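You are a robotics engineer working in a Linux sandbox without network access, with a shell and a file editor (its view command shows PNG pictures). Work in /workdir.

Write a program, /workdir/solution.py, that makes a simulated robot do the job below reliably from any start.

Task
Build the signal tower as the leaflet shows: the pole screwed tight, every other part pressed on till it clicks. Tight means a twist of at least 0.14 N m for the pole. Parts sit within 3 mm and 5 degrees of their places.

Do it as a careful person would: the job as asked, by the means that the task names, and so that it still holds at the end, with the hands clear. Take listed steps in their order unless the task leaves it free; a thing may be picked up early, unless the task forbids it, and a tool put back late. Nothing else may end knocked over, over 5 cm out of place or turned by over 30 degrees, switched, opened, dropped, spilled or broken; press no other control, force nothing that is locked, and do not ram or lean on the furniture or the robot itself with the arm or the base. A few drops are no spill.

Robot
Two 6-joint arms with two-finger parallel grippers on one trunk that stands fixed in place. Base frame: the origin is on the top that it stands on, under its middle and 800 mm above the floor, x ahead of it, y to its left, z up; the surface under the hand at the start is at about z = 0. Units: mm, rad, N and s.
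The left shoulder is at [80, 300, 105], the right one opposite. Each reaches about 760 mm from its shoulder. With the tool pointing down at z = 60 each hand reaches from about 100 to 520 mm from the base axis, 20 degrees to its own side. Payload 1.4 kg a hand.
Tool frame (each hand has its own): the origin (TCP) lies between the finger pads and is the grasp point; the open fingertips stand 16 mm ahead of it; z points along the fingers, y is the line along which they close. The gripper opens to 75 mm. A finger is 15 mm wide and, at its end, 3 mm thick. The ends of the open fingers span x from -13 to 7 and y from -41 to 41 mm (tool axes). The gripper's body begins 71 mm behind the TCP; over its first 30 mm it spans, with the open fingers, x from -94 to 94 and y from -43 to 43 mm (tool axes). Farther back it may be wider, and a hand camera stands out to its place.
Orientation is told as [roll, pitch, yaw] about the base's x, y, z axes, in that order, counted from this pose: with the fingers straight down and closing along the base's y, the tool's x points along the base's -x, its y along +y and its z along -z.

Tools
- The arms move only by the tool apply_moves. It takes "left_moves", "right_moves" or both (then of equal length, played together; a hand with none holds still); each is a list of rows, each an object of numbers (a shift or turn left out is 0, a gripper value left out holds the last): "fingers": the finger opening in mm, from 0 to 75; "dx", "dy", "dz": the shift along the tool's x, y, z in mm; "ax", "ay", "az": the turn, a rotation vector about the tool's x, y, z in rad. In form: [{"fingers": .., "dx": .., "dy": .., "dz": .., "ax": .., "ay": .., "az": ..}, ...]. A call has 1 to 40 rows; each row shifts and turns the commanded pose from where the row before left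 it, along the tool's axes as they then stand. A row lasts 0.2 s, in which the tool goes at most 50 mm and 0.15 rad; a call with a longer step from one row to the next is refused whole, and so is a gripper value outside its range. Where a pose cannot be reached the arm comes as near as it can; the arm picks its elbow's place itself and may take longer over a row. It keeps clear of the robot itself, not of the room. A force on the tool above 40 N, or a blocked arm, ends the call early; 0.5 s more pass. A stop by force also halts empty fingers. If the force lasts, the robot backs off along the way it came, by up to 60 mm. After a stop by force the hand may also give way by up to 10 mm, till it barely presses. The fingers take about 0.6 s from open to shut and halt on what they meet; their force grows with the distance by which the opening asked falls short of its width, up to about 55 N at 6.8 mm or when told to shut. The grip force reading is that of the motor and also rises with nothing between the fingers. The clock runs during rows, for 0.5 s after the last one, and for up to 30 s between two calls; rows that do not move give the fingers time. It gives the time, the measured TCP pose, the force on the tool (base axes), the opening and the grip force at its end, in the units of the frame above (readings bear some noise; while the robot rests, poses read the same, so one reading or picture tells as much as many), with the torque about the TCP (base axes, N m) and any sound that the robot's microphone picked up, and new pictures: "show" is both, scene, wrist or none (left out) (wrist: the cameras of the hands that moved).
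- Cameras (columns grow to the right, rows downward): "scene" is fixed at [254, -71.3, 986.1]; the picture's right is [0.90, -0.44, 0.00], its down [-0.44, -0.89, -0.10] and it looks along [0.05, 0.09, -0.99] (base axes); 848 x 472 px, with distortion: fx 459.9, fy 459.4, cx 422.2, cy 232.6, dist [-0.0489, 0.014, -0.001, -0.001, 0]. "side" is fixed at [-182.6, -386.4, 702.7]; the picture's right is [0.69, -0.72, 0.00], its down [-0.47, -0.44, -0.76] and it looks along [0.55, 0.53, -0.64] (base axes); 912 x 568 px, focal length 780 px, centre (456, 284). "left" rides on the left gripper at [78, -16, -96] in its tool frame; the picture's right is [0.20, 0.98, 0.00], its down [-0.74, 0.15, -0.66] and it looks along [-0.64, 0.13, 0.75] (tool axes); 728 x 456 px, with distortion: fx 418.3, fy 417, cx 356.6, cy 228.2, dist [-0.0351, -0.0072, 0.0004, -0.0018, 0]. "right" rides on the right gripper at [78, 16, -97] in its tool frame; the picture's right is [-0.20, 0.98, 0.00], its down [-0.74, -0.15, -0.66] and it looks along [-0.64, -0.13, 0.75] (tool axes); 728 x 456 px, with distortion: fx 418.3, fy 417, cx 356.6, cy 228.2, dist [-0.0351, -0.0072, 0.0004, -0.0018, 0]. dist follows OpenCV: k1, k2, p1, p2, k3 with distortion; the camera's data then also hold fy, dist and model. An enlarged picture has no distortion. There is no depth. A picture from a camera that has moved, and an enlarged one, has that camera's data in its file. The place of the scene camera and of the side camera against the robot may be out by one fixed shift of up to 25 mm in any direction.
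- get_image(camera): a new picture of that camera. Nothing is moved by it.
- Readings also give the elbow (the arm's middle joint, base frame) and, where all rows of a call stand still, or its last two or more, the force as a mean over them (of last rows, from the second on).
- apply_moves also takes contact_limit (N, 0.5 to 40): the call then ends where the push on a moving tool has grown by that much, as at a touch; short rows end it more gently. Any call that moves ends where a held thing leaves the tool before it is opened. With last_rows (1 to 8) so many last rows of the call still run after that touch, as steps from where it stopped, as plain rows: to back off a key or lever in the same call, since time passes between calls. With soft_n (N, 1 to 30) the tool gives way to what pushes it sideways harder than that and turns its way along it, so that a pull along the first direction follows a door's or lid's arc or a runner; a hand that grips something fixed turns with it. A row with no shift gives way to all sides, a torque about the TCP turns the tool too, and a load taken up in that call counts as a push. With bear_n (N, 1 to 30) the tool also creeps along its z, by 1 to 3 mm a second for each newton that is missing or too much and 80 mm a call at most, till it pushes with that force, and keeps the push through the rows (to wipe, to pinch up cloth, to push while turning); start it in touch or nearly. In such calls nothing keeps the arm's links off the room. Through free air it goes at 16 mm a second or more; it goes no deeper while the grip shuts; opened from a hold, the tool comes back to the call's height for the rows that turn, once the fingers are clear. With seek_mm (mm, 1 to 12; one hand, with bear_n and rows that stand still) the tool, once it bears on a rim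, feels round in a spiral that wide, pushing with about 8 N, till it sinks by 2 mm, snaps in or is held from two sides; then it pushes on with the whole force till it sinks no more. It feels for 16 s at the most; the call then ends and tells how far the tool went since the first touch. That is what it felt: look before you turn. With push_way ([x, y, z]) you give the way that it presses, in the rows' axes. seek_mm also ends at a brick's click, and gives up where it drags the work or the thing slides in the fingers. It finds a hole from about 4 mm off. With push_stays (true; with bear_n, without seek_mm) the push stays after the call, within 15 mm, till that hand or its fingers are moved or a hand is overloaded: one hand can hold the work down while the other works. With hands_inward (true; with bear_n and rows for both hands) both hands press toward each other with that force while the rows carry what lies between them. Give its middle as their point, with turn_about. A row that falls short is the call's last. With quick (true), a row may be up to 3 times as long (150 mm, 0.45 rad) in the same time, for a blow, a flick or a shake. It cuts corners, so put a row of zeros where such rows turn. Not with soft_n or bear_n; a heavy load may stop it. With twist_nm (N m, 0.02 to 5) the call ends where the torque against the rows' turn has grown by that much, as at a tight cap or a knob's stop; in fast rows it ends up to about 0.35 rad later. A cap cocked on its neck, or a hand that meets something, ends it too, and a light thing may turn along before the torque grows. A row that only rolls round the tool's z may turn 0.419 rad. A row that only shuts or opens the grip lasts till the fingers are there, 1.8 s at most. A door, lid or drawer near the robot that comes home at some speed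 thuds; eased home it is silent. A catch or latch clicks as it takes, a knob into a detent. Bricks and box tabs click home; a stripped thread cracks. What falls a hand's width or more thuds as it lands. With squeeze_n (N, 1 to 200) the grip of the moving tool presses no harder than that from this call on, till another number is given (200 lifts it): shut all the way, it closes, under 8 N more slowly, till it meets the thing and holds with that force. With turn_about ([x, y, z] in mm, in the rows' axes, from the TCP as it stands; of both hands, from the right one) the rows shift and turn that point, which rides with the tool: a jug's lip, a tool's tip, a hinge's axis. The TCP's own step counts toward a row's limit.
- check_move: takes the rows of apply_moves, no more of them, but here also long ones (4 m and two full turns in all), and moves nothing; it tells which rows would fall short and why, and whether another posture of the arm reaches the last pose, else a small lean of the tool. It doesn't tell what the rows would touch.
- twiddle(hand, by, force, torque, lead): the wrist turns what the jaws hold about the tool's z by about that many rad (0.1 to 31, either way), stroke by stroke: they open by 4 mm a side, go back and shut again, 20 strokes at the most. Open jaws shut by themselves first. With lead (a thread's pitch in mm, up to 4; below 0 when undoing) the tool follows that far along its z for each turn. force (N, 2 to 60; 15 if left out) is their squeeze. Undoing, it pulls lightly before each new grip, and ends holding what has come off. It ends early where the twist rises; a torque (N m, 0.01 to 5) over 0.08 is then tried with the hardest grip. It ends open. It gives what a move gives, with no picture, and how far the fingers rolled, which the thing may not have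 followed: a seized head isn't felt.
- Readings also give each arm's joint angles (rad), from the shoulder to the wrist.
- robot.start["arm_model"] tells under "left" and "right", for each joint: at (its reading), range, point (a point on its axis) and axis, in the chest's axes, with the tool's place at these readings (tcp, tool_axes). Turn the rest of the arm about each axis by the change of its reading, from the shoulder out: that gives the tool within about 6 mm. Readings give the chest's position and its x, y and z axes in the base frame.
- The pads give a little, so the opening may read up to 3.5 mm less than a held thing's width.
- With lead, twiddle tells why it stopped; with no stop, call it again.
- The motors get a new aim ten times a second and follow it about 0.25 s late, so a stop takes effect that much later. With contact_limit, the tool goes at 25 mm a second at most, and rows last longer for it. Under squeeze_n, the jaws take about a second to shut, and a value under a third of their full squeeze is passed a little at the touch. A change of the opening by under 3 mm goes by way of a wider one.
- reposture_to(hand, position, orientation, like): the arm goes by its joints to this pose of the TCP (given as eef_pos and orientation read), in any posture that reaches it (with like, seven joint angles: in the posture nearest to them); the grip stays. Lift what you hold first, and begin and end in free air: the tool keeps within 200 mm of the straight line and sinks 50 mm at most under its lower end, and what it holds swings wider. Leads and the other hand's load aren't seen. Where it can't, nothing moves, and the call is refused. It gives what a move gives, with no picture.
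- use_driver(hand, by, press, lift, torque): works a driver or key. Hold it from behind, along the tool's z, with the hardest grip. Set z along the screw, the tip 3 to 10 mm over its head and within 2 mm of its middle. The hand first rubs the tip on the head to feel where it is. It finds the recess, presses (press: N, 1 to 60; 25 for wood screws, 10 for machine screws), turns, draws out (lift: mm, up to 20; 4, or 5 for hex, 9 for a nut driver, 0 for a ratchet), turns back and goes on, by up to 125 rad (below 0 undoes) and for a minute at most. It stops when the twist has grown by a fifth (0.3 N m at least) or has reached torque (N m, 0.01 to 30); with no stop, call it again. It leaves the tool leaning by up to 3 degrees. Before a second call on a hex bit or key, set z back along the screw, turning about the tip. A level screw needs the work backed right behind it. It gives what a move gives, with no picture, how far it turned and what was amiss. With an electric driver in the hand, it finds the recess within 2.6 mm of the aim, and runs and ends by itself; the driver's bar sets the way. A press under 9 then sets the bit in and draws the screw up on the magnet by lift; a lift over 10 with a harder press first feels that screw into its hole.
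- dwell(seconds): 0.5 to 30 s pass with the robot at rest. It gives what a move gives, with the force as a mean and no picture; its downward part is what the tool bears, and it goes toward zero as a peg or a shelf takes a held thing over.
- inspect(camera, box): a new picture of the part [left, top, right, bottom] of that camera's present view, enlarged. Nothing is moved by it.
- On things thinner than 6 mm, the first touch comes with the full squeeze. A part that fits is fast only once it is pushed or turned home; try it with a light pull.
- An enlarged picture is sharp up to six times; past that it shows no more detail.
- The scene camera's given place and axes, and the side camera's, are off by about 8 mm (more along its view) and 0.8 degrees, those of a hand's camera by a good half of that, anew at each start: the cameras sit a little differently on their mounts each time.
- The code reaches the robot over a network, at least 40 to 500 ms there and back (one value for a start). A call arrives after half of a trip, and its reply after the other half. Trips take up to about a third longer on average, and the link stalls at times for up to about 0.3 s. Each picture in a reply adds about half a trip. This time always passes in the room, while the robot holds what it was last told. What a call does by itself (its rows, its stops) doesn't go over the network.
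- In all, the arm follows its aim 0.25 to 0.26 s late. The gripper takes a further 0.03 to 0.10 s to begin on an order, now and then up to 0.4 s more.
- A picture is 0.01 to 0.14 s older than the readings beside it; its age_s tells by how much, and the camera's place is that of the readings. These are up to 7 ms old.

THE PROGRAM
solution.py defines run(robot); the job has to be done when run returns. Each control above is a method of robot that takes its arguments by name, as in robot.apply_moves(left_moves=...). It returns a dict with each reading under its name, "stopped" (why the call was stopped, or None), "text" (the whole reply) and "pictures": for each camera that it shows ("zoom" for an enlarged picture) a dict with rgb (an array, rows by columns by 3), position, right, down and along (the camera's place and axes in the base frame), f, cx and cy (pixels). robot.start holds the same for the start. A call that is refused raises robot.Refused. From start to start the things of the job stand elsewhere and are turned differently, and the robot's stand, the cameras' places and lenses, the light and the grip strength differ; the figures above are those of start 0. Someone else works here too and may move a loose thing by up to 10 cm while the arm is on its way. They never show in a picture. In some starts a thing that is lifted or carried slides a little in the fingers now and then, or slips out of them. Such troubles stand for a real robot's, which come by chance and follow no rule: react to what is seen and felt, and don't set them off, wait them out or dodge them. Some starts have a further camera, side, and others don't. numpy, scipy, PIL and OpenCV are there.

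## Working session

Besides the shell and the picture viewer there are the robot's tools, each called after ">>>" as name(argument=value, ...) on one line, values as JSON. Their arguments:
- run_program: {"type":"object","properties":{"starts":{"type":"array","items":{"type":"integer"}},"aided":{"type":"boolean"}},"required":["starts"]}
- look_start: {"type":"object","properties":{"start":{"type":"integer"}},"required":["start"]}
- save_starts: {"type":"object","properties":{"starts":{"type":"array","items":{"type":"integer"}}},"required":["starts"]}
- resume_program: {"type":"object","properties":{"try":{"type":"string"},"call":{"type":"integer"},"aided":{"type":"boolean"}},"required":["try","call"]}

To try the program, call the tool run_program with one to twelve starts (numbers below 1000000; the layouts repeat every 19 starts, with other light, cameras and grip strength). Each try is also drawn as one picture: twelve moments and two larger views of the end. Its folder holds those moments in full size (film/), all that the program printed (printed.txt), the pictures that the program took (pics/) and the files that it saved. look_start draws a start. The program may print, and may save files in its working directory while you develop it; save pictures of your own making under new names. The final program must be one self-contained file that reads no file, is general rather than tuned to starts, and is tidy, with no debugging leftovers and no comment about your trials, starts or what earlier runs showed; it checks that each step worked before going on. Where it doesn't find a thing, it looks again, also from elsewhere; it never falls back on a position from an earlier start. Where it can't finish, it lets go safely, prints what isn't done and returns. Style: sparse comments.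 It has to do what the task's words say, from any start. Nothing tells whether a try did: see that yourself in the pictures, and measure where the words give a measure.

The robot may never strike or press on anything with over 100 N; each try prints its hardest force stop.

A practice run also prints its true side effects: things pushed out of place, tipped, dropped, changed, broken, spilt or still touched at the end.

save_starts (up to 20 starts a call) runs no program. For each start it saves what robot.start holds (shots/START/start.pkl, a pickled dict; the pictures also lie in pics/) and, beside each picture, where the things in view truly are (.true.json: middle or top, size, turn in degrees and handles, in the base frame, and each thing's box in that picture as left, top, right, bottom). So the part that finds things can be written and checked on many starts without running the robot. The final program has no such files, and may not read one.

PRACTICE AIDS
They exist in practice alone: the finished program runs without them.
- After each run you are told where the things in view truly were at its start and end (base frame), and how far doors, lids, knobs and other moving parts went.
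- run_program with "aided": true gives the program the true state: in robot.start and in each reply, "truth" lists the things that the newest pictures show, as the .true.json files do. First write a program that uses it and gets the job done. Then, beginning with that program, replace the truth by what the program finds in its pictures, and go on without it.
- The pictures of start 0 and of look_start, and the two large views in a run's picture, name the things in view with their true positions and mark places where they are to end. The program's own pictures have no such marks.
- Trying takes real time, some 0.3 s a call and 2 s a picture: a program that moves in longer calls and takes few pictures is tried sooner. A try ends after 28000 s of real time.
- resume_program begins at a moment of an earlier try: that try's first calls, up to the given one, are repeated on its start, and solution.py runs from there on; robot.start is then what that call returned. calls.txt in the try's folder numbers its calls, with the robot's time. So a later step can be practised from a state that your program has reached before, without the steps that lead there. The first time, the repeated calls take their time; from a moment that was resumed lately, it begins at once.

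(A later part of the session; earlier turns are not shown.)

>>> run_program(starts=[38,41,45,49,50,52,54], aided=true)

```text
start 38: the program ran to its end; ended at 972 s after 598 calls; force stops 0; side effects: none; picture: runs/030_start38/film.png
truly, at the start (base frame, mm): tower foot middle [422.0, 96.0, 17.0], turned 156.0 degrees; pole middle [354.0, 350.0, 31.0], turned 30.0 degrees; terminal unit middle [384.0, 261.0, 31.0], turned 152.0 degrees; green plug-in lamp middle [511.0, 297.0, 16.0], turned -23.0 degrees; green lens middle [264.0, -108.0, 36.0], turned -26.0 degrees; yellow plug-in lamp middle [208.0, 257.0, 16.0], turned 136.0 degrees; yellow lens middle [288.0, -199.0, 36.0], turned 37.0 degrees; red plug-in lamp middle [300.0, 199.0, 28.0], turned -123.0 degrees; red lens middle [400.0, -50.0, 24.0], turned 45.0 degrees; top cover middle [252.0, 327.0, 21.0], turned -19.0 degrees; clear spacer middle [390.0, -295.0, 16.0], turned -90.0 degrees; clear spacer middle [390.0, -295.0, 9.0], turned -90.0 degrees; white diode module middle [390.0, -351.0, 25.0], turned -90.0 degrees; resistor module middle [363.0, -323.0, 10.0], turned 0.0 degrees; lamp board middle [360.0, 266.0, 12.0], turned -90.0 degrees; power lead middle [355.0, -250.0, 10.0]
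truly, at the end (base frame, mm): tower foot middle [422.0, 96.0, 17.0], turned 156.0 degrees; pole middle [422.0, 96.0, 54.0], turned -14.0 degrees; terminal unit middle [422.0, 96.0, 92.0], turned 126.0 degrees; green plug-in lamp middle [422.0, 96.0, 118.0], turned -50.0 degrees; green lens middle [422.0, 96.0, 130.0], turned 11.0 degrees; yellow plug-in lamp middle [422.0, 96.0, 160.0], turned 69.0 degrees; yellow lens middle [422.0, 96.0, 172.0], turned 73.0 degrees; red plug-in lamp middle [422.0, 96.0, 203.0], turned -132.0 degrees; red lens middle [422.0, 96.0, 214.0], turned 64.0 degrees; top cover middle [422.0, 96.0, 241.0], turned -3.0 degrees; fan switch module middle [251.0, 590.0, 16.0], turned -90.0 degrees; speed knob middle [251.0, 534.0, 25.0], turned to -0.0 degrees (shut 0.0, open 180.0); speed control module middle [251.0, 534.0, 10.0], turned -90.0 degrees; battery block middle [279.0, 632.0, 16.0], turned -90.0 degrees; three-stud link middle [307.0, 590.0, 16.0], turned -90.0 degrees; three-stud link middle [279.0, 506.0, 16.0], turned 0.0 degrees
truly, parts that move: speed knob turns from 0 (shut) to 180 (open) degrees: -0 at the start, -0 to -0 on the way, -0 at the end; fan switch slides from 0 (shut) to 6 (open) mm: 0 at the start, 0 to 0 on the way, 0 at the end; fan turns from 0 (shut) to 360 (open) degrees: -0 at the start, -0 to -0 on the way, -0 at the end; slide switch slides from 0 (shut) to 6 (open) mm: 0 at the start, 0 to 0 on the way, 0 at the end
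putting on the terminal unit: TEST DROP at [381. 260. 109.]
The tower is built.

start 41: the program ran to its end; ended at 3323 s after 1501 calls; force stops 0; side effects: none; picture: runs/030_start41/film.png
truly, at the start (base frame, mm): tower foot middle [249.0, -2.0, 17.0], turned 102.0 degrees; pole middle [429.0, 153.0, 43.0], turned 153.0 degrees; terminal unit middle [298.0, 219.0, 31.0], turned 117.0 degrees; green plug-in lamp middle [239.0, 187.0, 28.0], turned 94.0 degrees; green lens middle [404.0, -90.0, 24.0], turned 127.0 degrees; yellow plug-in lamp middle [402.0, 271.0, 28.0], turned 40.0 degrees; yellow lens middle [429.0, 1.0, 24.0], turned 167.0 degrees; red plug-in lamp middle [281.0, 306.0, 8.0], turned 11.0 degrees; red lens middle [349.0, -221.0, 36.0], turned 20.0 degrees; top cover middle [325.0, 135.0, 21.0], turned 35.0 degrees; two-stud link middle [415.0, -340.0, 8.0], turned -34.0 degrees; two-stud link middle [442.0, -321.0, 7.0], turned 10.0 degrees; clear spacer middle [340.0, -345.0, 16.0], turned -90.0 degrees; power lead middle [305.0, -300.0, 10.0]; two-stud link middle [433.0, -385.0, 8.0], turned 178.0 degrees; white diode module middle [340.0, -401.0, 25.0], turned -90.0 degrees
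truly, at the end (base frame, mm): tower foot middle [250.0, -2.0, 17.0], turned 102.0 degrees; pole middle [250.0, -2.0, 54.0], turned 116.0 degrees; terminal unit middle [250.0, -2.0, 92.0], turned -79.0 degrees; green plug-in lamp middle [250.0, -2.0, 118.0], turned 81.0 degrees; green lens middle [250.0, -2.0, 130.0], turned 141.0 degrees; yellow plug-in lamp middle [250.0, -2.0, 160.0], turned -16.0 degrees; yellow lens middle [250.0, -2.0, 172.0], turned 150.0 degrees; red plug-in lamp middle [250.0, -2.0, 203.0], turned -49.0 degrees; red lens middle [250.0, -2.0, 214.0], turned -55.0 degrees; top cover middle [410.0, -62.0, 9.0], turned -1.0 degrees; fan switch middle [201.0, 543.0, 24.0], slid to 0.0 (shut 0.0, open 6.0); fan switch module middle [201.0, 540.0, 16.0], turned -90.0 degrees; battery block middle [229.0, 582.0, 16.0], turned -90.0 degrees; speed knob middle [201.0, 484.0, 25.0], turned to -0.0 degrees (shut 0.0, open 180.0); speed control module middle [201.0, 484.0, 10.0], turned -90.0 degrees; three-stud link middle [257.0, 540.0, 16.0], turned -90.0 degrees
truly, parts that move: speed knob turns from 0 (shut) to 180 (open) degrees: -0 at the start, -0 to -0 on the way, -0 at the end; fan switch slides from 0 (shut) to 6 (open) mm: 0 at the start, 0 to 0 on the way, 0 at the end; slide switch slides from 0 (shut) to 6 (open) mm: 0 at the start, 0 to 0 on the way, 0 at the end; fan turns from 0 (shut) to 360 (open) degrees: -0 at the start, -0 to -0 on the way, -0 at the end; push button slides from 0 (shut) to 2 (open) mm: -0 at the start, -0 to -0 on the way, -0 at the end
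putting on the terminal unit: TEST DROP at [259.  53. 157.]
putting on the terminal unit: it is not in sight
putting on the terminal unit: it is not in sight
putting on the green lens: TEST DROP at [408. -93.  71.]
putting on the red lamp: TEST DROP at [392. 138. 101.]
putting on the red lens: stopped in row 11 (right hand): the held thing left the tool; the commanded pose is now the measured one
putting on the top cover: TEST DROP at [251.  92. 261.]
putting on the top cover: it doesn't go in
putting on the top cover: it doesn't go in
putting on the top cover: it doesn't go in
putting on the top cover: it doesn't go in
putting on the top cover: it doesn't go in
putting on the top cover: it doesn't go in
putting on the top cover: it doesn't go in
putting on the top cover: it doesn't go in
putting on the top cover: it doesn't go in
Not done: putting on the top cover

start 45: the program ran to its end; ended at 1928 s after 818 calls; force stops 0; side effects: none; picture: runs/030_start45/film.png
truly, at the start (base frame, mm): tower foot middle [290.0, 73.0, 17.0], turned -101.0 degrees; pole middle [478.0, 306.0, 43.0], turned -120.0 degrees; terminal unit middle [484.0, 178.0, 26.0], turned 114.0 degrees; green plug-in lamp middle [397.0, 183.0, 16.0], turned -91.0 degrees; green lens middle [284.0, -39.0, 24.0], turned -4.0 degrees; yellow plug-in lamp middle [351.0, 310.0, 28.0], turned 124.0 degrees; yellow lens middle [214.0, -52.0, 30.0], turned 101.0 degrees; red plug-in lamp middle [321.0, 234.0, 28.0], turned 56.0 degrees; red lens middle [374.0, -197.0, 36.0], turned -74.0 degrees; top cover middle [213.0, 214.0, 17.0], turned -41.0 degrees; clear spacer middle [390.0, -295.0, 16.0], turned -90.0 degrees; clear spacer middle [390.0, -295.0, 9.0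], turned -90.0 degrees; white diode module middle [390.0, -351.0, 25.0], turned -90.0 degrees; resistor module middle [363.0, -323.0, 10.0], turned 0.0 degrees; lamp board middle [360.0, 266.0, 12.0], turned -90.0 degrees; power lead middle [355.0, -250.0, 10.0]
truly, at the end (base frame, mm): tower foot middle [290.0, 73.0, 17.0], turned -101.0 degrees; pole middle [290.0, 73.0, 54.0], turned 102.0 degrees; terminal unit middle [290.0, 73.0, 92.0], turned 118.0 degrees; green plug-in lamp middle [290.0, 73.0, 118.0], turned -68.0 degrees; green lens middle [290.0, 73.0, 130.0], turned -39.0 degrees; yellow plug-in lamp middle [290.0, 73.0, 160.0], turned -126.0 degrees; yellow lens middle [290.0, 73.0, 172.0], turned 117.0 degrees; red plug-in lamp middle [290.0, 73.0, 203.0], turned 24.0 degrees; red lens middle [290.0, 73.0, 214.0], turned -127.0 degrees; top cover middle [290.0, 73.0, 241.0], turned -143.0 degrees; fan switch module middle [251.0, 590.0, 16.0], turned -90.0 degrees; speed knob middle [251.0, 534.0, 25.0], turned to -0.0 degrees (shut 0.0, open 180.0); speed control module middle [251.0, 534.0, 10.0], turned -90.0 degrees; battery block middle [279.0, 632.0, 16.0], turned -90.0 degrees; three-stud link middle [279.0, 506.0, 16.0], turned 0.0 degrees; three-stud link middle [307.0, 590.0, 16.0], turned -90.0 degrees
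truly, parts that move: speed knob turns from 0 (shut) to 180 (open) degrees: -0 at the start, -0 to -0 on the way, -0 at the end; fan switch slides from 0 (shut) to 6 (open) mm: 0 at the start, 0 to 0 on the way, 0 at the end; fan turns from 0 (shut) to 360 (open) degrees: -0 at the start, -0 to -0 on the way, -0 at the end; slide switch slides from 0 (shut) to 6 (open) mm: 0 at the start, 0 to 0 on the way, 0 at the end
putting on the pole: TEST DROP at [437. 206. 123.]
putting on the terminal unit: it is not in sight
putting on the terminal unit: TEST DROP at [442. 120. 111.]
putting on the green lamp: TEST DROP at [400. 184.  69.]
putting on the yellow lamp: TEST DROP at [357. 252. 154.]
putting on the red lens: TEST DROP at [ 357. -146.  168.]
The tower is built.

start 49: the program ran to its end; ended at 1458 s after 743 calls; force stops 0; side effects: none; picture: runs/030_start49/film.png
truly, at the start (base frame, mm): tower foot middle [319.0, 33.0, 17.0], turned 96.0 degrees; pole middle [222.0, 282.0, 43.0], turned -176.0 degrees; terminal unit middle [303.0, 292.0, 31.0], turned -167.0 degrees; green plug-in lamp middle [366.0, 302.0, 28.0], turned 1.0 degrees; green lens middle [410.0, -88.0, 36.0], turned -26.0 degrees; yellow plug-in lamp middle [478.0, 237.0, 20.0], turned 93.0 degrees; yellow lens middle [440.0, 79.0, 24.0], turned -80.0 degrees; red plug-in lamp middle [486.0, 204.0, 28.0], turned -133.0 degrees; red lens middle [244.0, -109.0, 36.0], turned -48.0 degrees; top cover middle [333.0, 182.0, 21.0], turned 172.0 degrees; clear spacer middle [390.0, -295.0, 16.0], turned -90.0 degrees; clear spacer middle [390.0, -295.0, 9.0], turned -90.0 degrees; white diode module middle [390.0, -351.0, 25.0], turned -90.0 degrees; resistor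 module middle [363.0, -323.0, 10.0], turned 0.0 degrees; power lead middle [355.0, -250.0, 10.0]; two-stud link middle [465.0, -290.0, 8.0], turned -34.0 degrees
truly, at the end (base frame, mm): tower foot middle [319.0, 33.0, 17.0], turned 96.0 degrees; pole middle [319.0, 33.0, 54.0], turned 125.0 degrees; terminal unit middle [319.0, 33.0, 92.0], turned 152.0 degrees; green plug-in lamp middle [319.0, 33.0, 118.0], turned -45.0 degrees; green lens middle [319.0, 33.0, 130.0], turned -38.0 degrees; yellow plug-in lamp middle [319.0, 33.0, 160.0], turned 67.0 degrees; yellow lens middle [319.0, 33.0, 172.0], turned -94.0 degrees; red plug-in lamp middle [319.0, 33.0, 203.0], turned -165.0 degrees; red lens middle [319.0, 33.0, 214.0], turned 112.0 degrees; top cover middle [319.0, 33.0, 241.0], turned 166.0 degrees; fan switch module middle [251.0, 590.0, 16.0], turned -90.0 degrees; speed knob middle [251.0, 534.0, 25.0], turned to -0.0 degrees (shut 0.0, open 180.0); speed control module middle [251.0, 534.0, 10.0], turned -90.0 degrees; battery block middle [279.0, 632.0, 16.0], turned -90.0 degrees; three-stud link middle [279.0, 506.0, 16.0], turned 0.0 degrees; three-stud link middle [307.0, 590.0, 16.0], turned -90.0 degrees
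truly, parts that move: speed knob turns from 0 (shut) to 180 (open) degrees: -0 at the start, -0 to -0 on the way, -0 at the end; fan switch slides from 0 (shut) to 6 (open) mm: 0 at the start, 0 to 0 on the way, 0 at the end; slide switch slides from 0 (shut) to 6 (open) mm: 0 at the start, 0 to 0 on the way, 0 at the end; fan turns from 0 (shut) to 360 (open) degrees: -0 at the start, -0 to -0 on the way, -0 at the end
putting on the terminal unit: TEST DROP at [298. 293. 108.]
putting on the green lamp: it came off again
putting on the red lamp: TEST DROP at [323.  38. 267.]
putting on the red lens: TEST DROP at [274.  30. 284.]
putting on the top cover: TEST DROP at [341. 183. 177.]
The tower is built.

start 50: the program ran to its end; ended at 1941 s after 947 calls; force stops 0; side effects: none; picture: runs/030_start50/film.png
truly, at the start (base frame, mm): tower foot middle [387.0, 138.0, 17.0], turned 97.0 degrees; pole middle [398.0, 370.0, 43.0], turned -14.0 degrees; terminal unit middle [334.0, 276.0, 31.0], turned -132.0 degrees; green plug-in lamp middle [347.0, 398.0, 13.0], turned -76.0 degrees; green lens middle [446.0, 5.0, 24.0], turned -23.0 degrees; yellow plug-in lamp middle [290.0, 343.0, 28.0], turned 7.0 degrees; yellow lens middle [318.0, -75.0, 36.0], turned 16.0 degrees; red plug-in lamp middle [207.0, 283.0, 16.0], turned -109.0 degrees; red lens middle [333.0, 6.0, 24.0], turned -28.0 degrees; top cover middle [231.0, 384.0, 17.0], turned -48.0 degrees; white diode module middle [390.0, -301.0, 25.0], turned -90.0 degrees; two-stud link middle [390.0, -343.0, 16.0], turned -90.0 degrees; clear spacer middle [390.0, -245.0, 16.0], turned -90.0 degrees; resistor module middle [363.0, -273.0, 10.0], turned 0.0 degrees; lamp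 board middle [360.0, 316.0, 12.0], turned -90.0 degrees; two-stud link middle [334.0, -315.0, 16.0], turned -90.0 degrees
truly, at the end (base frame, mm): tower foot middle [387.0, 138.0, 17.0], turned 97.0 degrees; pole middle [387.0, 138.0, 54.0], turned -46.0 degrees; terminal unit middle [387.0, 138.0, 92.0], turned -156.0 degrees; green plug-in lamp middle [387.0, 138.0, 118.0], turned 148.0 degrees; green lens middle [387.0, 138.0, 130.0], turned -76.0 degrees; yellow plug-in lamp middle [387.0, 138.0, 160.0], turned -46.0 degrees; yellow lens middle [387.0, 138.0, 172.0], turned 61.0 degrees; red plug-in lamp middle [517.0, 381.0, 9.0], turned -172.0 degrees; red lens middle [333.0, 6.0, 24.0], turned -28.0 degrees; top cover middle [231.0, 385.0, 17.0], turned -48.0 degrees; speed knob middle [251.0, 584.0, 25.0], turned to 0.0 degrees (shut 0.0, open 180.0); fan switch module middle [251.0, 640.0, 16.0], turned -90.0 degrees; speed control module middle [251.0, 584.0, 10.0], turned -90.0 degrees; three-stud link middle [279.0, 556.0, 16.0], turned 0.0 degrees; battery block middle [279.0, 682.0, 16.0], turned -90.0 degrees; three-stud link middle [307.0, 640.0, 16.0], turned -90.0 degrees
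truly, parts that move: speed knob turns from 0 (shut) to 180 (open) degrees: -0 at the start, -0 to -0 on the way, 0 at the end; fan switch slides from 0 (shut) to 6 (open) mm: 0 at the start, 0 to 0 on the way, 0 at the end; fan turns from 0 (shut) to 360 (open) degrees: -0 at the start, -0 to -0 on the way, -0 at the end; slide switch slides from 0 (shut) to 6 (open) mm: 0 at the start, 0 to 0 on the way, 0 at the end
putting on the green lamp: TEST DROP at [351. 381. 109.]
putting on the green lens: TEST DROP at [362. 152. 201.]
putting on the green lens: the fingers met something
putting on the green lens: the fingers met something
putting on the green lens: it sits badly in the fingers
putting on the green lens: it sits badly in the fingers
putting on the green lens: it is not in sight
putting on the yellow lens: TEST DROP at [320. -76.  84.]
putting on the red lamp: TEST DROP at [386. 143. 266.]
putting on the red lamp: the fingers met something
putting on the red lamp: the fingers met something
putting on the red lamp: the fingers met something
putting on the red lamp: the fingers met something
putting on the red lamp: the fingers met something
putting on the red lamp: the fingers met something
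putting on the red lamp: the fingers met something
putting on the red lamp: the fingers met something
putting on the red lamp: the fingers met something
Not done: putting on the red lamp, putting on the red lens, putting on the top cover

start 52: the program crashed; ended at 1972 s after 987 calls; force stops 0; side effects: none; picture: runs/030_start52/film.png
truly, at the start (base frame, mm): tower foot middle [275.0, 13.0, 17.0], turned -90.0 degrees; pole middle [350.0, 284.0, 43.0], turned 92.0 degrees; terminal unit middle [324.0, 179.0, 31.0], turned -18.0 degrees; green plug-in lamp middle [421.0, 132.0, 16.0], turned -15.0 degrees; green lens middle [305.0, -129.0, 36.0], turned -147.0 degrees; yellow plug-in lamp middle [249.0, 276.0, 28.0], turned -121.0 degrees; yellow lens middle [161.0, -63.0, 24.0], turned 157.0 degrees; red plug-in lamp middle [335.0, 243.0, 28.0], turned -138.0 degrees; red lens middle [384.0, -9.0, 24.0], turned 108.0 degrees; top cover middle [206.0, 172.0, 21.0], turned 73.0 degrees; two-stud link middle [415.0, -340.0, 8.0], turned -34.0 degrees; two-stud link middle [442.0, -321.0, 7.0], turned 10.0 degrees; clear spacer middle [340.0, -345.0, 16.0], turned -90.0 degrees; power lead middle [305.0, -300.0, 10.0]; two-stud link middle [433.0, -385.0, 8.0], turned 178.0 degrees; white diode module middle [340.0, -401.0, 25.0], turned -90.0 degrees
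truly, at the end (base frame, mm): tower foot middle [275.0, 13.0, 17.0], turned -90.0 degrees; pole middle [275.0, 13.0, 54.0], turned 54.0 degrees; terminal unit middle [275.0, 13.0, 92.0], turned -49.0 degrees; green plug-in lamp middle [275.0, 13.0, 118.0], turned -17.0 degrees; green lens middle [275.0, 13.0, 130.0], turned -168.0 degrees; yellow plug-in lamp middle [275.0, 13.0, 160.0], turned -125.0 degrees; yellow lens middle [275.0, 13.0, 172.0], turned -67.0 degrees; red plug-in lamp middle [275.0, 13.0, 203.0], turned -28.0 degrees; red lens middle [275.0, 13.0, 214.0], turned 77.0 degrees; top cover middle [208.0, 173.0, 21.0], turned 73.0 degrees; fan middle [285.0, 456.0, 40.0], turned to -0.0 degrees (shut 0.0, open 360.0); three-stud link middle [475.0, 380.0, 9.0], turned -93.0 degrees; two-stud link middle [472.0, 480.0, 9.0], turned -87.0 degrees; three-stud link middle [313.0, 484.0, 16.0], turned -90.0 degrees; resistor module middle [520.0, 385.0, 10.0], turned -84.0 degrees; fuse module middle [172.0, -429.0, 9.0], turned -90.0 degrees
truly, parts that move: speed knob turns from 0 (shut) to 180 (open) degrees: -0 at the start, -0 to -0 on the way, -0 at the end; fan turns from 0 (shut) to 360 (open) degrees: -0 at the start, -0 to -0 on the way, -0 at the end; fan switch slides from 0 (shut) to 6 (open) mm: 0 at the start, 0 to 0 on the way, 0 at the end; slide switch slides from 0 (shut) to 6 (open) mm: 0 at the start, 0 to 0 on the way, 0 at the end
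ot).build()
    ~~~~~~~~~~~~~~~~~~~~^^
  File "solution.py", line 1629, in build
    while steps and self.persist(*steps[0]):
                    ~~~~~~~~~~~~^^^^^^^^^^^
  File "solution.py", line 1618, in persist
    step()
    ~~~~^^
  File "solution.py", line 1627, in <lambda>
    steps += [(f"putting on the {part.name}", lambda part=part: self.add(part), 10) for part in STACK]
                                                                ~~~~~~~~^^^^^^
  File "solution.py", line 1605, in add
    self.mount(next((arm for arm in self.arms if arm.held), None) or self.fetch(part))
                                                                     ~~~~~~~~~~^^^^^^
  File "solution.py", line 1415, in fetch
    pose, self.mountings = self.locate(part), 0
                           ~~~~~~~~~~~^^^^^^
  File "solution.py", line 1325, in locate
    pose = self.inspect(part, Pose(world.seat(part).at(4), UP))
  File "solution.py", line 1672, in wrapped
    out = old(*a, **k); return out
  File "solution.py", line 1297, in inspect
    ranked = sorted(((score + .03 * pose.axis[2], pose) for score, pose in (compare(views, part, p) for p in poses)), key=lambda r: -r[0])
  File "solution.py", line 1297, in <genexpr>
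    ranked = sorted(((score + .03 * pose.axis[2], pose) for score, pose in (compare(views, part, p) for p in poses)), key=lambda r: -r[0])
                                                                           ^^^^^^^^^^^^^^^^^^^^^^^^^^^^^^^^^^^^^^^^
  File "solution.py", line 1297, in <genexpr>
    ranked = sorted(((score + .03 * pose.axis[2], pose) for score, pose in (compare(views, part, p) for p in poses)), key=lambda r: -r[0])
                                                                            ~~~~~~~^^^^^^^^^^^^^^^^
  File "solution.py", line 561, in compare
    fits = [max((fit(view, part.shape, start, spread=(8, 8, 8), tilt_spread=.5) for start in (pose, slide(view, part, [pose], 10)[0][1])),
                                                                                                    ~~~~~^^^^^^^^^^^^^^^^^^^^^^^^
  File "solution.py", line 438, in slide
    patch = np.dstack([cv2.warpAffine(layer, np.c_[np.eye(2), -corner], (int(2 * (m + pad) / zoom),) * 2)
                       ~~~~~~~~~~~~~~^^^^^^^^^^^^^^^^^^^^^^^^^^^^^^^^^^^^^^^^^^^^^^^^^^^^^^^^^^^^^^^^^^^^
cv2.error: OpenCV(4.12.0) /io/opencv/modules/core/src/alloc.cpp:73: error: (-4:Insufficient memory) Failed to allocate 57444229152 bytes in function 'OutOfMemoryError'

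start 54: the program ran to its end; ended at 3234 s after 1203 calls; force stops 0; side effects: none; picture: runs/030_start54/film.png
truly, at the start (base frame, mm): tower foot middle [227.0, 39.0, 17.0], turned -151.0 degrees; pole middle [139.0, 283.0, 12.0], turned -91.0 degrees; terminal unit middle [274.0, 297.0, 31.0], turned 160.0 degrees; green plug-in lamp middle [391.0, 351.0, 16.0], turned -99.0 degrees; green lens middle [307.0, -93.0, 36.0], turned 101.0 degrees; yellow plug-in lamp middle [423.0, 291.0, 28.0], turned 36.0 degrees; yellow lens middle [146.0, -220.0, 25.0], turned 126.0 degrees; red plug-in lamp middle [353.0, 225.0, 28.0], turned 175.0 degrees; red lens middle [451.0, -24.0, 25.0], turned -176.0 degrees; top cover middle [210.0, 224.0, 21.0], turned -89.0 degrees; two-stud link middle [415.0, -290.0, 8.0], turned -34.0 degrees; clear spacer middle [340.0, -295.0, 16.0], turned -90.0 degrees; two-stud link middle [442.0, -271.0, 7.0], turned 10.0 degrees; two-stud link middle [433.0, -335.0, 8.0], turned 178.0 degrees; white diode module middle [340.0, -351.0, 25.0], turned -90.0 degrees; lamp board middle [311.0, 254.0, 12.0], turned -89.0 degrees
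truly, at the end (base frame, mm): tower foot middle [227.0, 39.0, 17.0], turned -151.0 degrees; pole middle [227.0, 39.0, 54.0], turned -180.0 degrees; terminal unit middle [227.0, 39.0, 92.0], turned 100.0 degrees; green plug-in lamp middle [227.0, 39.0, 118.0], turned -146.0 degrees; green lens middle [227.0, 39.0, 130.0], turned 131.0 degrees; yellow plug-in lamp middle [227.0, 39.0, 160.0], turned 66.0 degrees; yellow lens middle [227.0, 39.0, 172.0], turned 128.0 degrees; red plug-in lamp middle [227.0, 39.0, 203.0], turned 92.0 degrees; red lens middle [227.0, 39.0, 214.0], turned -30.0 degrees; top cover middle [227.0, 39.0, 241.0], turned -78.0 degrees; fan switch module middle [201.0, 590.0, 16.0], turned -90.0 degrees; speed knob middle [201.0, 534.0, 25.0], turned to -0.0 degrees (shut 0.0, open 180.0); battery block middle [229.0, 632.0, 16.0], turned -90.0 degrees; speed control module middle [201.0, 534.0, 10.0], turned -90.0 degrees; three-stud link middle [257.0, 590.0, 16.0], turned -90.0 degrees; three-stud link middle [229.0, 506.0, 16.0], turned 0.0 degrees
truly, parts that move: speed knob turns from 0 (shut) to 180 (open) degrees: -0 at the start, -0 to -0 on the way, -0 at the end; fan switch slides from 0 (shut) to 6 (open) mm: 0 at the start, 0 to 0 on the way, 0 at the end; fan turns from 0 (shut) to 360 (open) degrees: -0 at the start, -0 to -0 on the way, -0 at the end; meter needle turns from 0 (shut) to 95 (open) degrees: 0 at the start, 0 to 0 on the way, 0 at the end; push button slides from 0 (shut) to 2 (open) mm: -0 at the start, -0 to -0 on the way, -0 at the end; slide switch slides from 0 (shut) to 6 (open) mm: 0 at the start, 0 to 0 on the way, 0 at the end
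putting on the pole: TEST DROP at [340. 114. 218.]
putting on the pole: it is not in sight
putting on the pole: it is not in sight
putting on the pole: it is not in sight
putting on the pole: it is not in sight
putting on the pole: it is not in sight
putting on the yellow lamp: TEST DROP at [360. 137. 182.]
putting on the yellow lamp: it sits badly in the fingers
putting on the yellow lamp: it sits badly in the fingers
putting on the yellow lens: TEST DROP at [ 143. -212.   79.]
putting on the red lamp: TEST DROP at [300.  93. 228.]
putting on the red lens: TEST DROP at [309.  51. 257.]
putting on the red lens: it stops at a wrong height
putting on the red lens: it stops at a wrong height
The tower is built.
```

```bash
cd /workdir; ls; wc -l src/*; cat mk.sh; cat tr.sh
```

```text
__pycache__
an21.py
an22.py
an23.py
an24.py
an25.py
an26.py
an27.py
an28.py
an29.py
an30.py
an31.py
an32.py
an33.py
an34.py
an35.py
an36.py
an37.py
an38.py
an39.py
an40.py
an41.py
an42.py
an43.py
an44.py
an45.py
an46.py
an47.py
an48.py
an49.py
an50.py
an51.py
an52.py
an53.py
an54.py
an55.py
an56.py
an57.py
an58.py
an59.py
an60.py
an61.py
an62.py
an63.py
an64.py
an65.py
an66.py
an67.py
an68.py
an_corner.py
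an_cover.py
an_end.py
an_flip.py
an_hold.py
an_home.py
an_near.py
an_plan2.py
an_plan3.py
an_self.py
an_self2.py
an_self3.py
an_self4.py
an_self5.py
an_self6.py
an_self7.py
blocks.pkl
cal.pkl
cal0.pkl
cal2.pkl
cal3.pkl
cal4.pkl
cand16.pkl
covers.pkl
data.py
e1.py
e2.py
e3.py
e4.py
e5.py
e6.py
ed.py
exp_self.py
exp_self2.py
exp_self3.py
exp_self4.py
fake.py
fits.pkl
hand.pkl
lib.py
mk.sh
off.py
old
pics
pol1.pkl
pol5.pkl
runs
see.py
shifts.pkl
shots
show.py
solution.py
src
src_025
src_027
start0
tips.pkl
tools.py
tops.pkl
tr.sh
v
  115 src/a_geometry.py
  126 src/b_shapes.py
  380 src/c_vision.py
  182 src/d_arm.py
  179 src/e_world.py
  208 src/f_plan.py
  452 src/g_build.py
  105 src/xdev.py
   16 src/ydrop.py
 1763 total
#!/bin/bash
# mk.sh extra files...
cd /workdir; cat src/[a-w]_*.py "$@" > solution.py; python3 -m py_compile solution.py
#!/bin/bash
# tr.sh RUN START [from-pattern] [n]
f=$(ls -d runs/$(printf %03d $1)_start$2)/trace.txt
if [ -n "$3" ]; then grep -m1 -n -- "$3" $f | cut -d: -f1 | { read n; sed -n "$((n-${5:-0})),$((n+${4:-40}))p" $f; }; else cat $f; fi | sed -E 's/ +/ /g; s/\[ /[/g; s/ \]/]/g' | cut -c1-${W:-190}
```

```bash
cd /workdir; cat src/a_geometry.py src/b_shapes.py
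```

```text
"""Builds the signal tower: screws the pole onto the foot, then presses the other parts on in the leaflet's order."""
import re
from dataclasses import dataclass
from functools import lru_cache

import cv2
import numpy as np
from scipy import ndimage
from scipy.optimize import least_squares
from scipy.spatial.transform import Rotation

UP = np.array([0., 0, 1])
DOWN = np.diag([-1., 1, -1])


def unit(v):
    return v / np.maximum(np.sqrt((v * v).sum(-1, keepdims=True)), 1e-9)


def length(v):
    return np.linalg.norm(v, axis=-1)


def rot(v):
    return Rotation.from_rotvec(np.reshape(v, (-1, 3))).as_matrix().reshape(np.shape(v) + (3,))


def rotvec(R):
    return Rotation.from_matrix(R).as_rotvec()


def about(axis, angle):
    return rot(np.multiply.outer(angle, np.eye(3)[axis]))


def heading(angle):
    return np.stack([np.cos(angle), np.sin(angle), 0 * angle], -1)


def bearing(v):
    return np.arctan2(v[..., 1], v[..., 0])


def grid(*values):
    """All combinations of the values, as one flat array for each."""
    return [g.ravel() for g in np.meshgrid(*values, indexing="ij")]


def frame_of(axis):
    x, y, z = axis
    sign = 1. if z >= 0 else -1.
    a = -1 / (sign + z)
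    return np.array([[1 + sign * x * x * a, x * y * a, x], [sign * x * y * a, sign + y * y * a, y], [-sign * x, -y, z]])


def degrees_between(a, b):
    return np.degrees(np.arccos(np.clip(a @ b, -1, 1)))


def turn_between(a, b):
    return rot(unit(np.cross(a, b)) * np.radians(degrees_between(a, b)))


class Setback(Exception):
    """A step did not work; it may on another try."""


# ---------------------------------------------------------------- kinematics

class Chain:
    """One arm. Joint angles: swing, shoulder, elbow, wrist pitch, wrist side, roll."""
    LOW = np.array([-2.3, -1.3, .42, -1.536, -1.4, -2.059])
    HIGH = np.array([2.3, 2., 2.95, 1.536, 1.4, 2.059])
    OFFSET, UPPER, FORE, BEND, WRIST = 20., 264., np.hypot(245, 60), np.arctan2(60, 245), 74.
    TOOL = np.array([44., 0, 166.3])

    def __init__(self, base):
        self.base = base

    def links(self, q):
        """Shoulder, elbow, wrist, the crossing of the last two axes, TCP; and the tool's axes."""
        out = heading(q[..., 0])
        def along(angle):
            return out * np.sin(angle)[..., None] + UP * np.cos(angle)[..., None]
        pitch = q[..., 1] + q[..., 2] + q[..., 3]
        shoulder = self.base + self.OFFSET * out
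        elbow = shoulder + self.UPPER * along(q[..., 1])
        wrist = elbow + self.FORE * along(q[..., 1] + q[..., 2] - self.BEND)
        cross = wrist + self.WRIST * along(pitch)
        R = about(2, q[..., 0]) @ about(1, pitch - np.pi) @ about(0, q[..., 4]) @ about(2, q[..., 5]) @ DOWN
        return shoulder, elbow, wrist, cross, cross + R @ self.TOOL, R

    def pose(self, q):
        return self.links(q)[4:]

    def joints(self, p, R):
        """Joint angles of tool poses, NaN where they are out of reach."""
        w = p - R @ self.TOOL - self.base
        swing = bearing(w)
        M = about(2, -swing) @ R @ DOWN
        pitch = np.arctan2(M[..., 0, 2], M[..., 2, 2]) + np.pi
        r = np.hypot(w[..., 0], w[..., 1]) - self.OFFSET - self.WRIST * np.sin(pitch)
        z = w[..., 2] - self.WRIST * np.cos(pitch)
        c = (r ** 2 + z ** 2 - self.UPPER ** 2 - self.FORE ** 2) / (2 * self.UPPER * self.FORE)
        knee = np.arccos(np.where(abs(c) < 1, c, np.nan))
        lift = np.arctan2(r, z) - np.arctan2(self.FORE * np.sin(knee), self.UPPER + self.FORE * np.cos(knee))
        return np.stack([swing, lift, knee + self.BEND, pitch - lift - knee - self.BEND,
                         -np.arcsin(np.clip(M[..., 1, 2], -1, 1)), np.arctan2(M[..., 1, 0], M[..., 1, 1])], -1)

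    def jacobian(self, q, point):
        """Motion of a point that rides with the tool (rows 0 to 2) and its turn (rows 3 to 5) for each joint."""
        shoulder, elbow, wrist, cross, _, R = self.links(q)
        side = heading(q[0] + np.pi / 2)
        axes = np.array([UP, side, side, side, np.cross(side, unit(wrist - cross)), -R[:, 2]])
        return np.c_[np.cross(axes, point - np.array([self.base, shoulder, elbow, wrist, cross, cross])), axes].T


# ---------------------------------------------------------------- shapes

class Shape:
    """A round part: its outline (radius, height) from bottom to top, and the circles that show on it.

    A circle is (radius, height, and the slopes in degrees of the two faces that must look at the camera).
    Edges lower than shaded are lost in the part's shadow; lower than bare it lacks the part's colour.
    """

    def __init__(self, outline, circles, bulk=None, shaded=-1, bare=-1):
        self.outline = np.array(outline, float)
        self.circles = np.array(circles, float)
        self.radius, self.height = self.outline.max(0)
        self.shaded, self.bare = shaded, bare
        self.bulk = bulk or [(self.radius, self.height)]
        d = unit(np.diff(self.outline, axis=0))
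        self.normals = np.c_[d[:, 1], -d[:, 0]]

    def inside(self, X, margin):
        z = X[..., 2]
        r = np.interp(z, self.outline[1:-1, 1], self.outline[1:-1, 0])
        return (z > -margin) & (z < self.height + margin) & (np.hypot(X[..., 0], X[..., 1]) < r + margin)

    @lru_cache(maxsize=None)
    def samples(self, step):
        """Points on the rings, with the normals of the faces that meet there; and points on the walls."""
        corners = [(*p, a, b, False) for p, a, b in zip(self.outline[1:-1], self.normals[:-1], self.normals[1:])
                   if a[0] * b[1] > a[1] * b[0]]
        drawn = [(r, z, *heading(np.radians(slopes))[:, :2], True) for r, z, *slopes in self.circles]
        rings = []
        for r, z, a, b, always in corners + drawn:
            out = heading(np.linspace(0, 2 * np.pi, max(12, int(2 * np.pi * r / step)), endpoint=False))
            rings.append((r * out + z * UP, np.cross(UP, out), a[0] * out + a[1] * UP, b[0] * out + b[1] * UP,
                          np.full(len(out), always)))
        walls = [(*(p + (i + .5) / count * (q - p)), *n) for p, q, n in zip(self.outline, self.outline[1:], self.normals)
                 if n[0] > .3 for count in [int(np.linalg.norm(q - p) / step + .3)] for i in range(count)]
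        return [np.concatenate(column) for column in zip(*rings)], np.reshape(walls, (-1, 4))

    def edges(self, eye, step):
        """Points and tangents of the edges seen from eye, all in the shape's own frame."""
        (X, T, A, B, always), walls = self.samples(1.25 ** round(np.log(step) / np.log(1.25)))
        sight = unit(eye - X)
        a, b = (sight * A).sum(1), (sight * B).sum(1)
        shown = np.where(always, np.minimum(a, b) > .05, a * b < 0)
        r, z, nr, nz = np.tile(walls.T, 2)[..., None]
        c = (r - nz * (eye[2] - z) / nr)[:, 0] / max(np.hypot(eye[0], eye[1]), 1e-6)
        out = heading(bearing(eye) + np.arccos(np.clip(c, -1, 1)) * np.repeat([-1, 1], len(walls)))
        X, T = np.vstack([X[shown], (r * out + z * UP)[abs(c) < 1]]), np.vstack([T[shown], (nr * UP - nz * out)[abs(c) < 1]])
        depths = 1.5 * ((2 * self.radius + self.height) / 1.5) ** (np.arange(13)[:, None] / 13)
        seen = ~self.inside(X[:, None] + unit(eye - X)[:, None] * depths, -.25).any(1) & (X[:, 2] > self.shaded)
        return X[seen], T[seen]


FOOT = Shape([(0, 0), (60, 0), (60, 14), (59.4, 15.4), (58, 16), (5.5, 22), (5.5, 33), (4.8, 34), (0, 34)],
             [(4.8, 34, 40, 90), (5.3, 22, 0, 80), (59.6, 15, 0, 80)], bulk=[(60, 17), (30, 20), (6, 34)], shaded=1)
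SCREWS = 43.7 * heading(np.arange(4) * np.pi / 2) + 20.9 * UP
POLE = Shape([(0, 0), (11.6, 0), (12.35, .9), (12.35, 49.7), (11.9, 50), (8.9, 50), (8.9, 60.4), (7.4, 62), (0, 62)],
             [(12.3, 14.3, 0, 0), (12.15, 49.9, 0, 90), (7.4, 62, 45, 90), (12, .4, -90, 0), (6.5, 0, -90, -90)])
SOCKET = [(8.4, 0, 90, 90), (6.25, 0, 90, 90), (20.8, -1.6, 0, 45)]
RECESS = [(24.1, .5, -90, 0), (21.3, 0, -90, -90)]
TERMINAL = Shape([(0, 0), (23.9, 0), (24.75, .9), (24.7, 31.2), (23.9, 32), (20.85, 32), (20.85, 36.4), (19.2, 38), (0, 38)],
                 [*np.add(SOCKET, [0, 38, 0, 0]), (24.7, 31.2, 0, 45), (24.75, 13.5, 0, 0), (24.7, 24.3, 0, 0), RECESS[0],
                  (9.3, 0, -90, -90)])
LENS = Shape([(0, 0), (23.7, 0), (24.5, .9), (24.5, 41.6), (24.1, 42), (20.8, 42), (20.8, 46.4), (19.2, 48), (0, 48)],
             [*np.add(SOCKET, [0, 48, 0, 0]), (24.25, 41.9, 0, 90), (20.85, 42, 0, 90), *RECESS])
LAMP = Shape([(0, 0), (3.2, 0), (4.6, 1.5), (4.6, 9), (8.45, 9), (8.45, 30), (7.4, 31), (0, 31)],
             [(8.25, 30.5, 0, 90), (8.45, 9, -90, 0)], bare=8.9)
COVER = Shape([(0, 0), (23.85, 0), (24.85, 1), (24.85, 15), (24.6, 16), (23.85, 16.7), (22.85, 17), (0, 17)],
              [(24.85, 8.45, 0, 0), *RECESS])


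@dataclass(frozen=True)
class Part:
    """A piece of the tower, and the height of its underside there."""
    name: str
    shape: Shape
    colour: str
    seat: float


BASE = Part("foot", FOOT, "black", 0)
STACK = [Part("pole", POLE, "metal", 23), Part("terminal unit", TERMINAL, "black", 73),
         Part("green lamp", LAMP, "green", 102.5), Part("green lens", LENS, "green", 106),
         Part("yellow lamp", LAMP, "yellow", 144.5), Part("yellow lens", LENS, "yellow", 148),
         Part("red lamp", LAMP, "red", 186.5), Part("red lens", LENS, "red", 190), Part("top cover", COVER, "black", 232)]


@dataclass
class Pose:
    """Where a round part is: the middle of its underside, and its axis."""
    p: np.ndarray
    axis: np.ndarray

    def at(self, height):
        return self.p + height * self.axis

    def out_of(self, p, R):
        return Pose(p + R @ self.p, R @ self.axis)

    def within(self, p, R):
        return Pose((self.p - p) @ R, self.axis @ R)

    @property
    def tilt(self):
        return degrees_between(self.axis, UP)


def solid(shape, pose, margin=1.):
    return lambda X: shape.inside((X - pose.p) @ frame_of(pose.axis), margin)


# Along the tool's z: the x of a finger's slanted edge, and the finger's thickness. Its straight edge is at x = 7.
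FINGER_Z = np.array([-71., -55, -42, -35, -20, 0, 16])
FINGER_X = np.array([-96., -94, -66, -55, -39, -17, -6])
FINGER_THICK = np.array([30., 30, 28, 24, 16, 9, 3])
FINGER_EDGE = 7.
PAD_EDGE = np.array([(5.3, 0, 15), (-5.7, 0, 15), (-17.8, 0, 1.5), (-28, 0, -11)])
TIP = np.array([0., 0, 15])


def in_fingers(X, opening, margin):
    x, y, z = X[..., 0], abs(X[..., 1]) - opening / 2, X[..., 2]
    return ((z < FINGER_Z[-1] + margin) & (x < FINGER_EDGE + margin) & (x > np.interp(z, FINGER_Z, FINGER_X) - margin)
            & (y > -margin) & (y < np.interp(z, FINGER_Z, FINGER_THICK) + margin))
```

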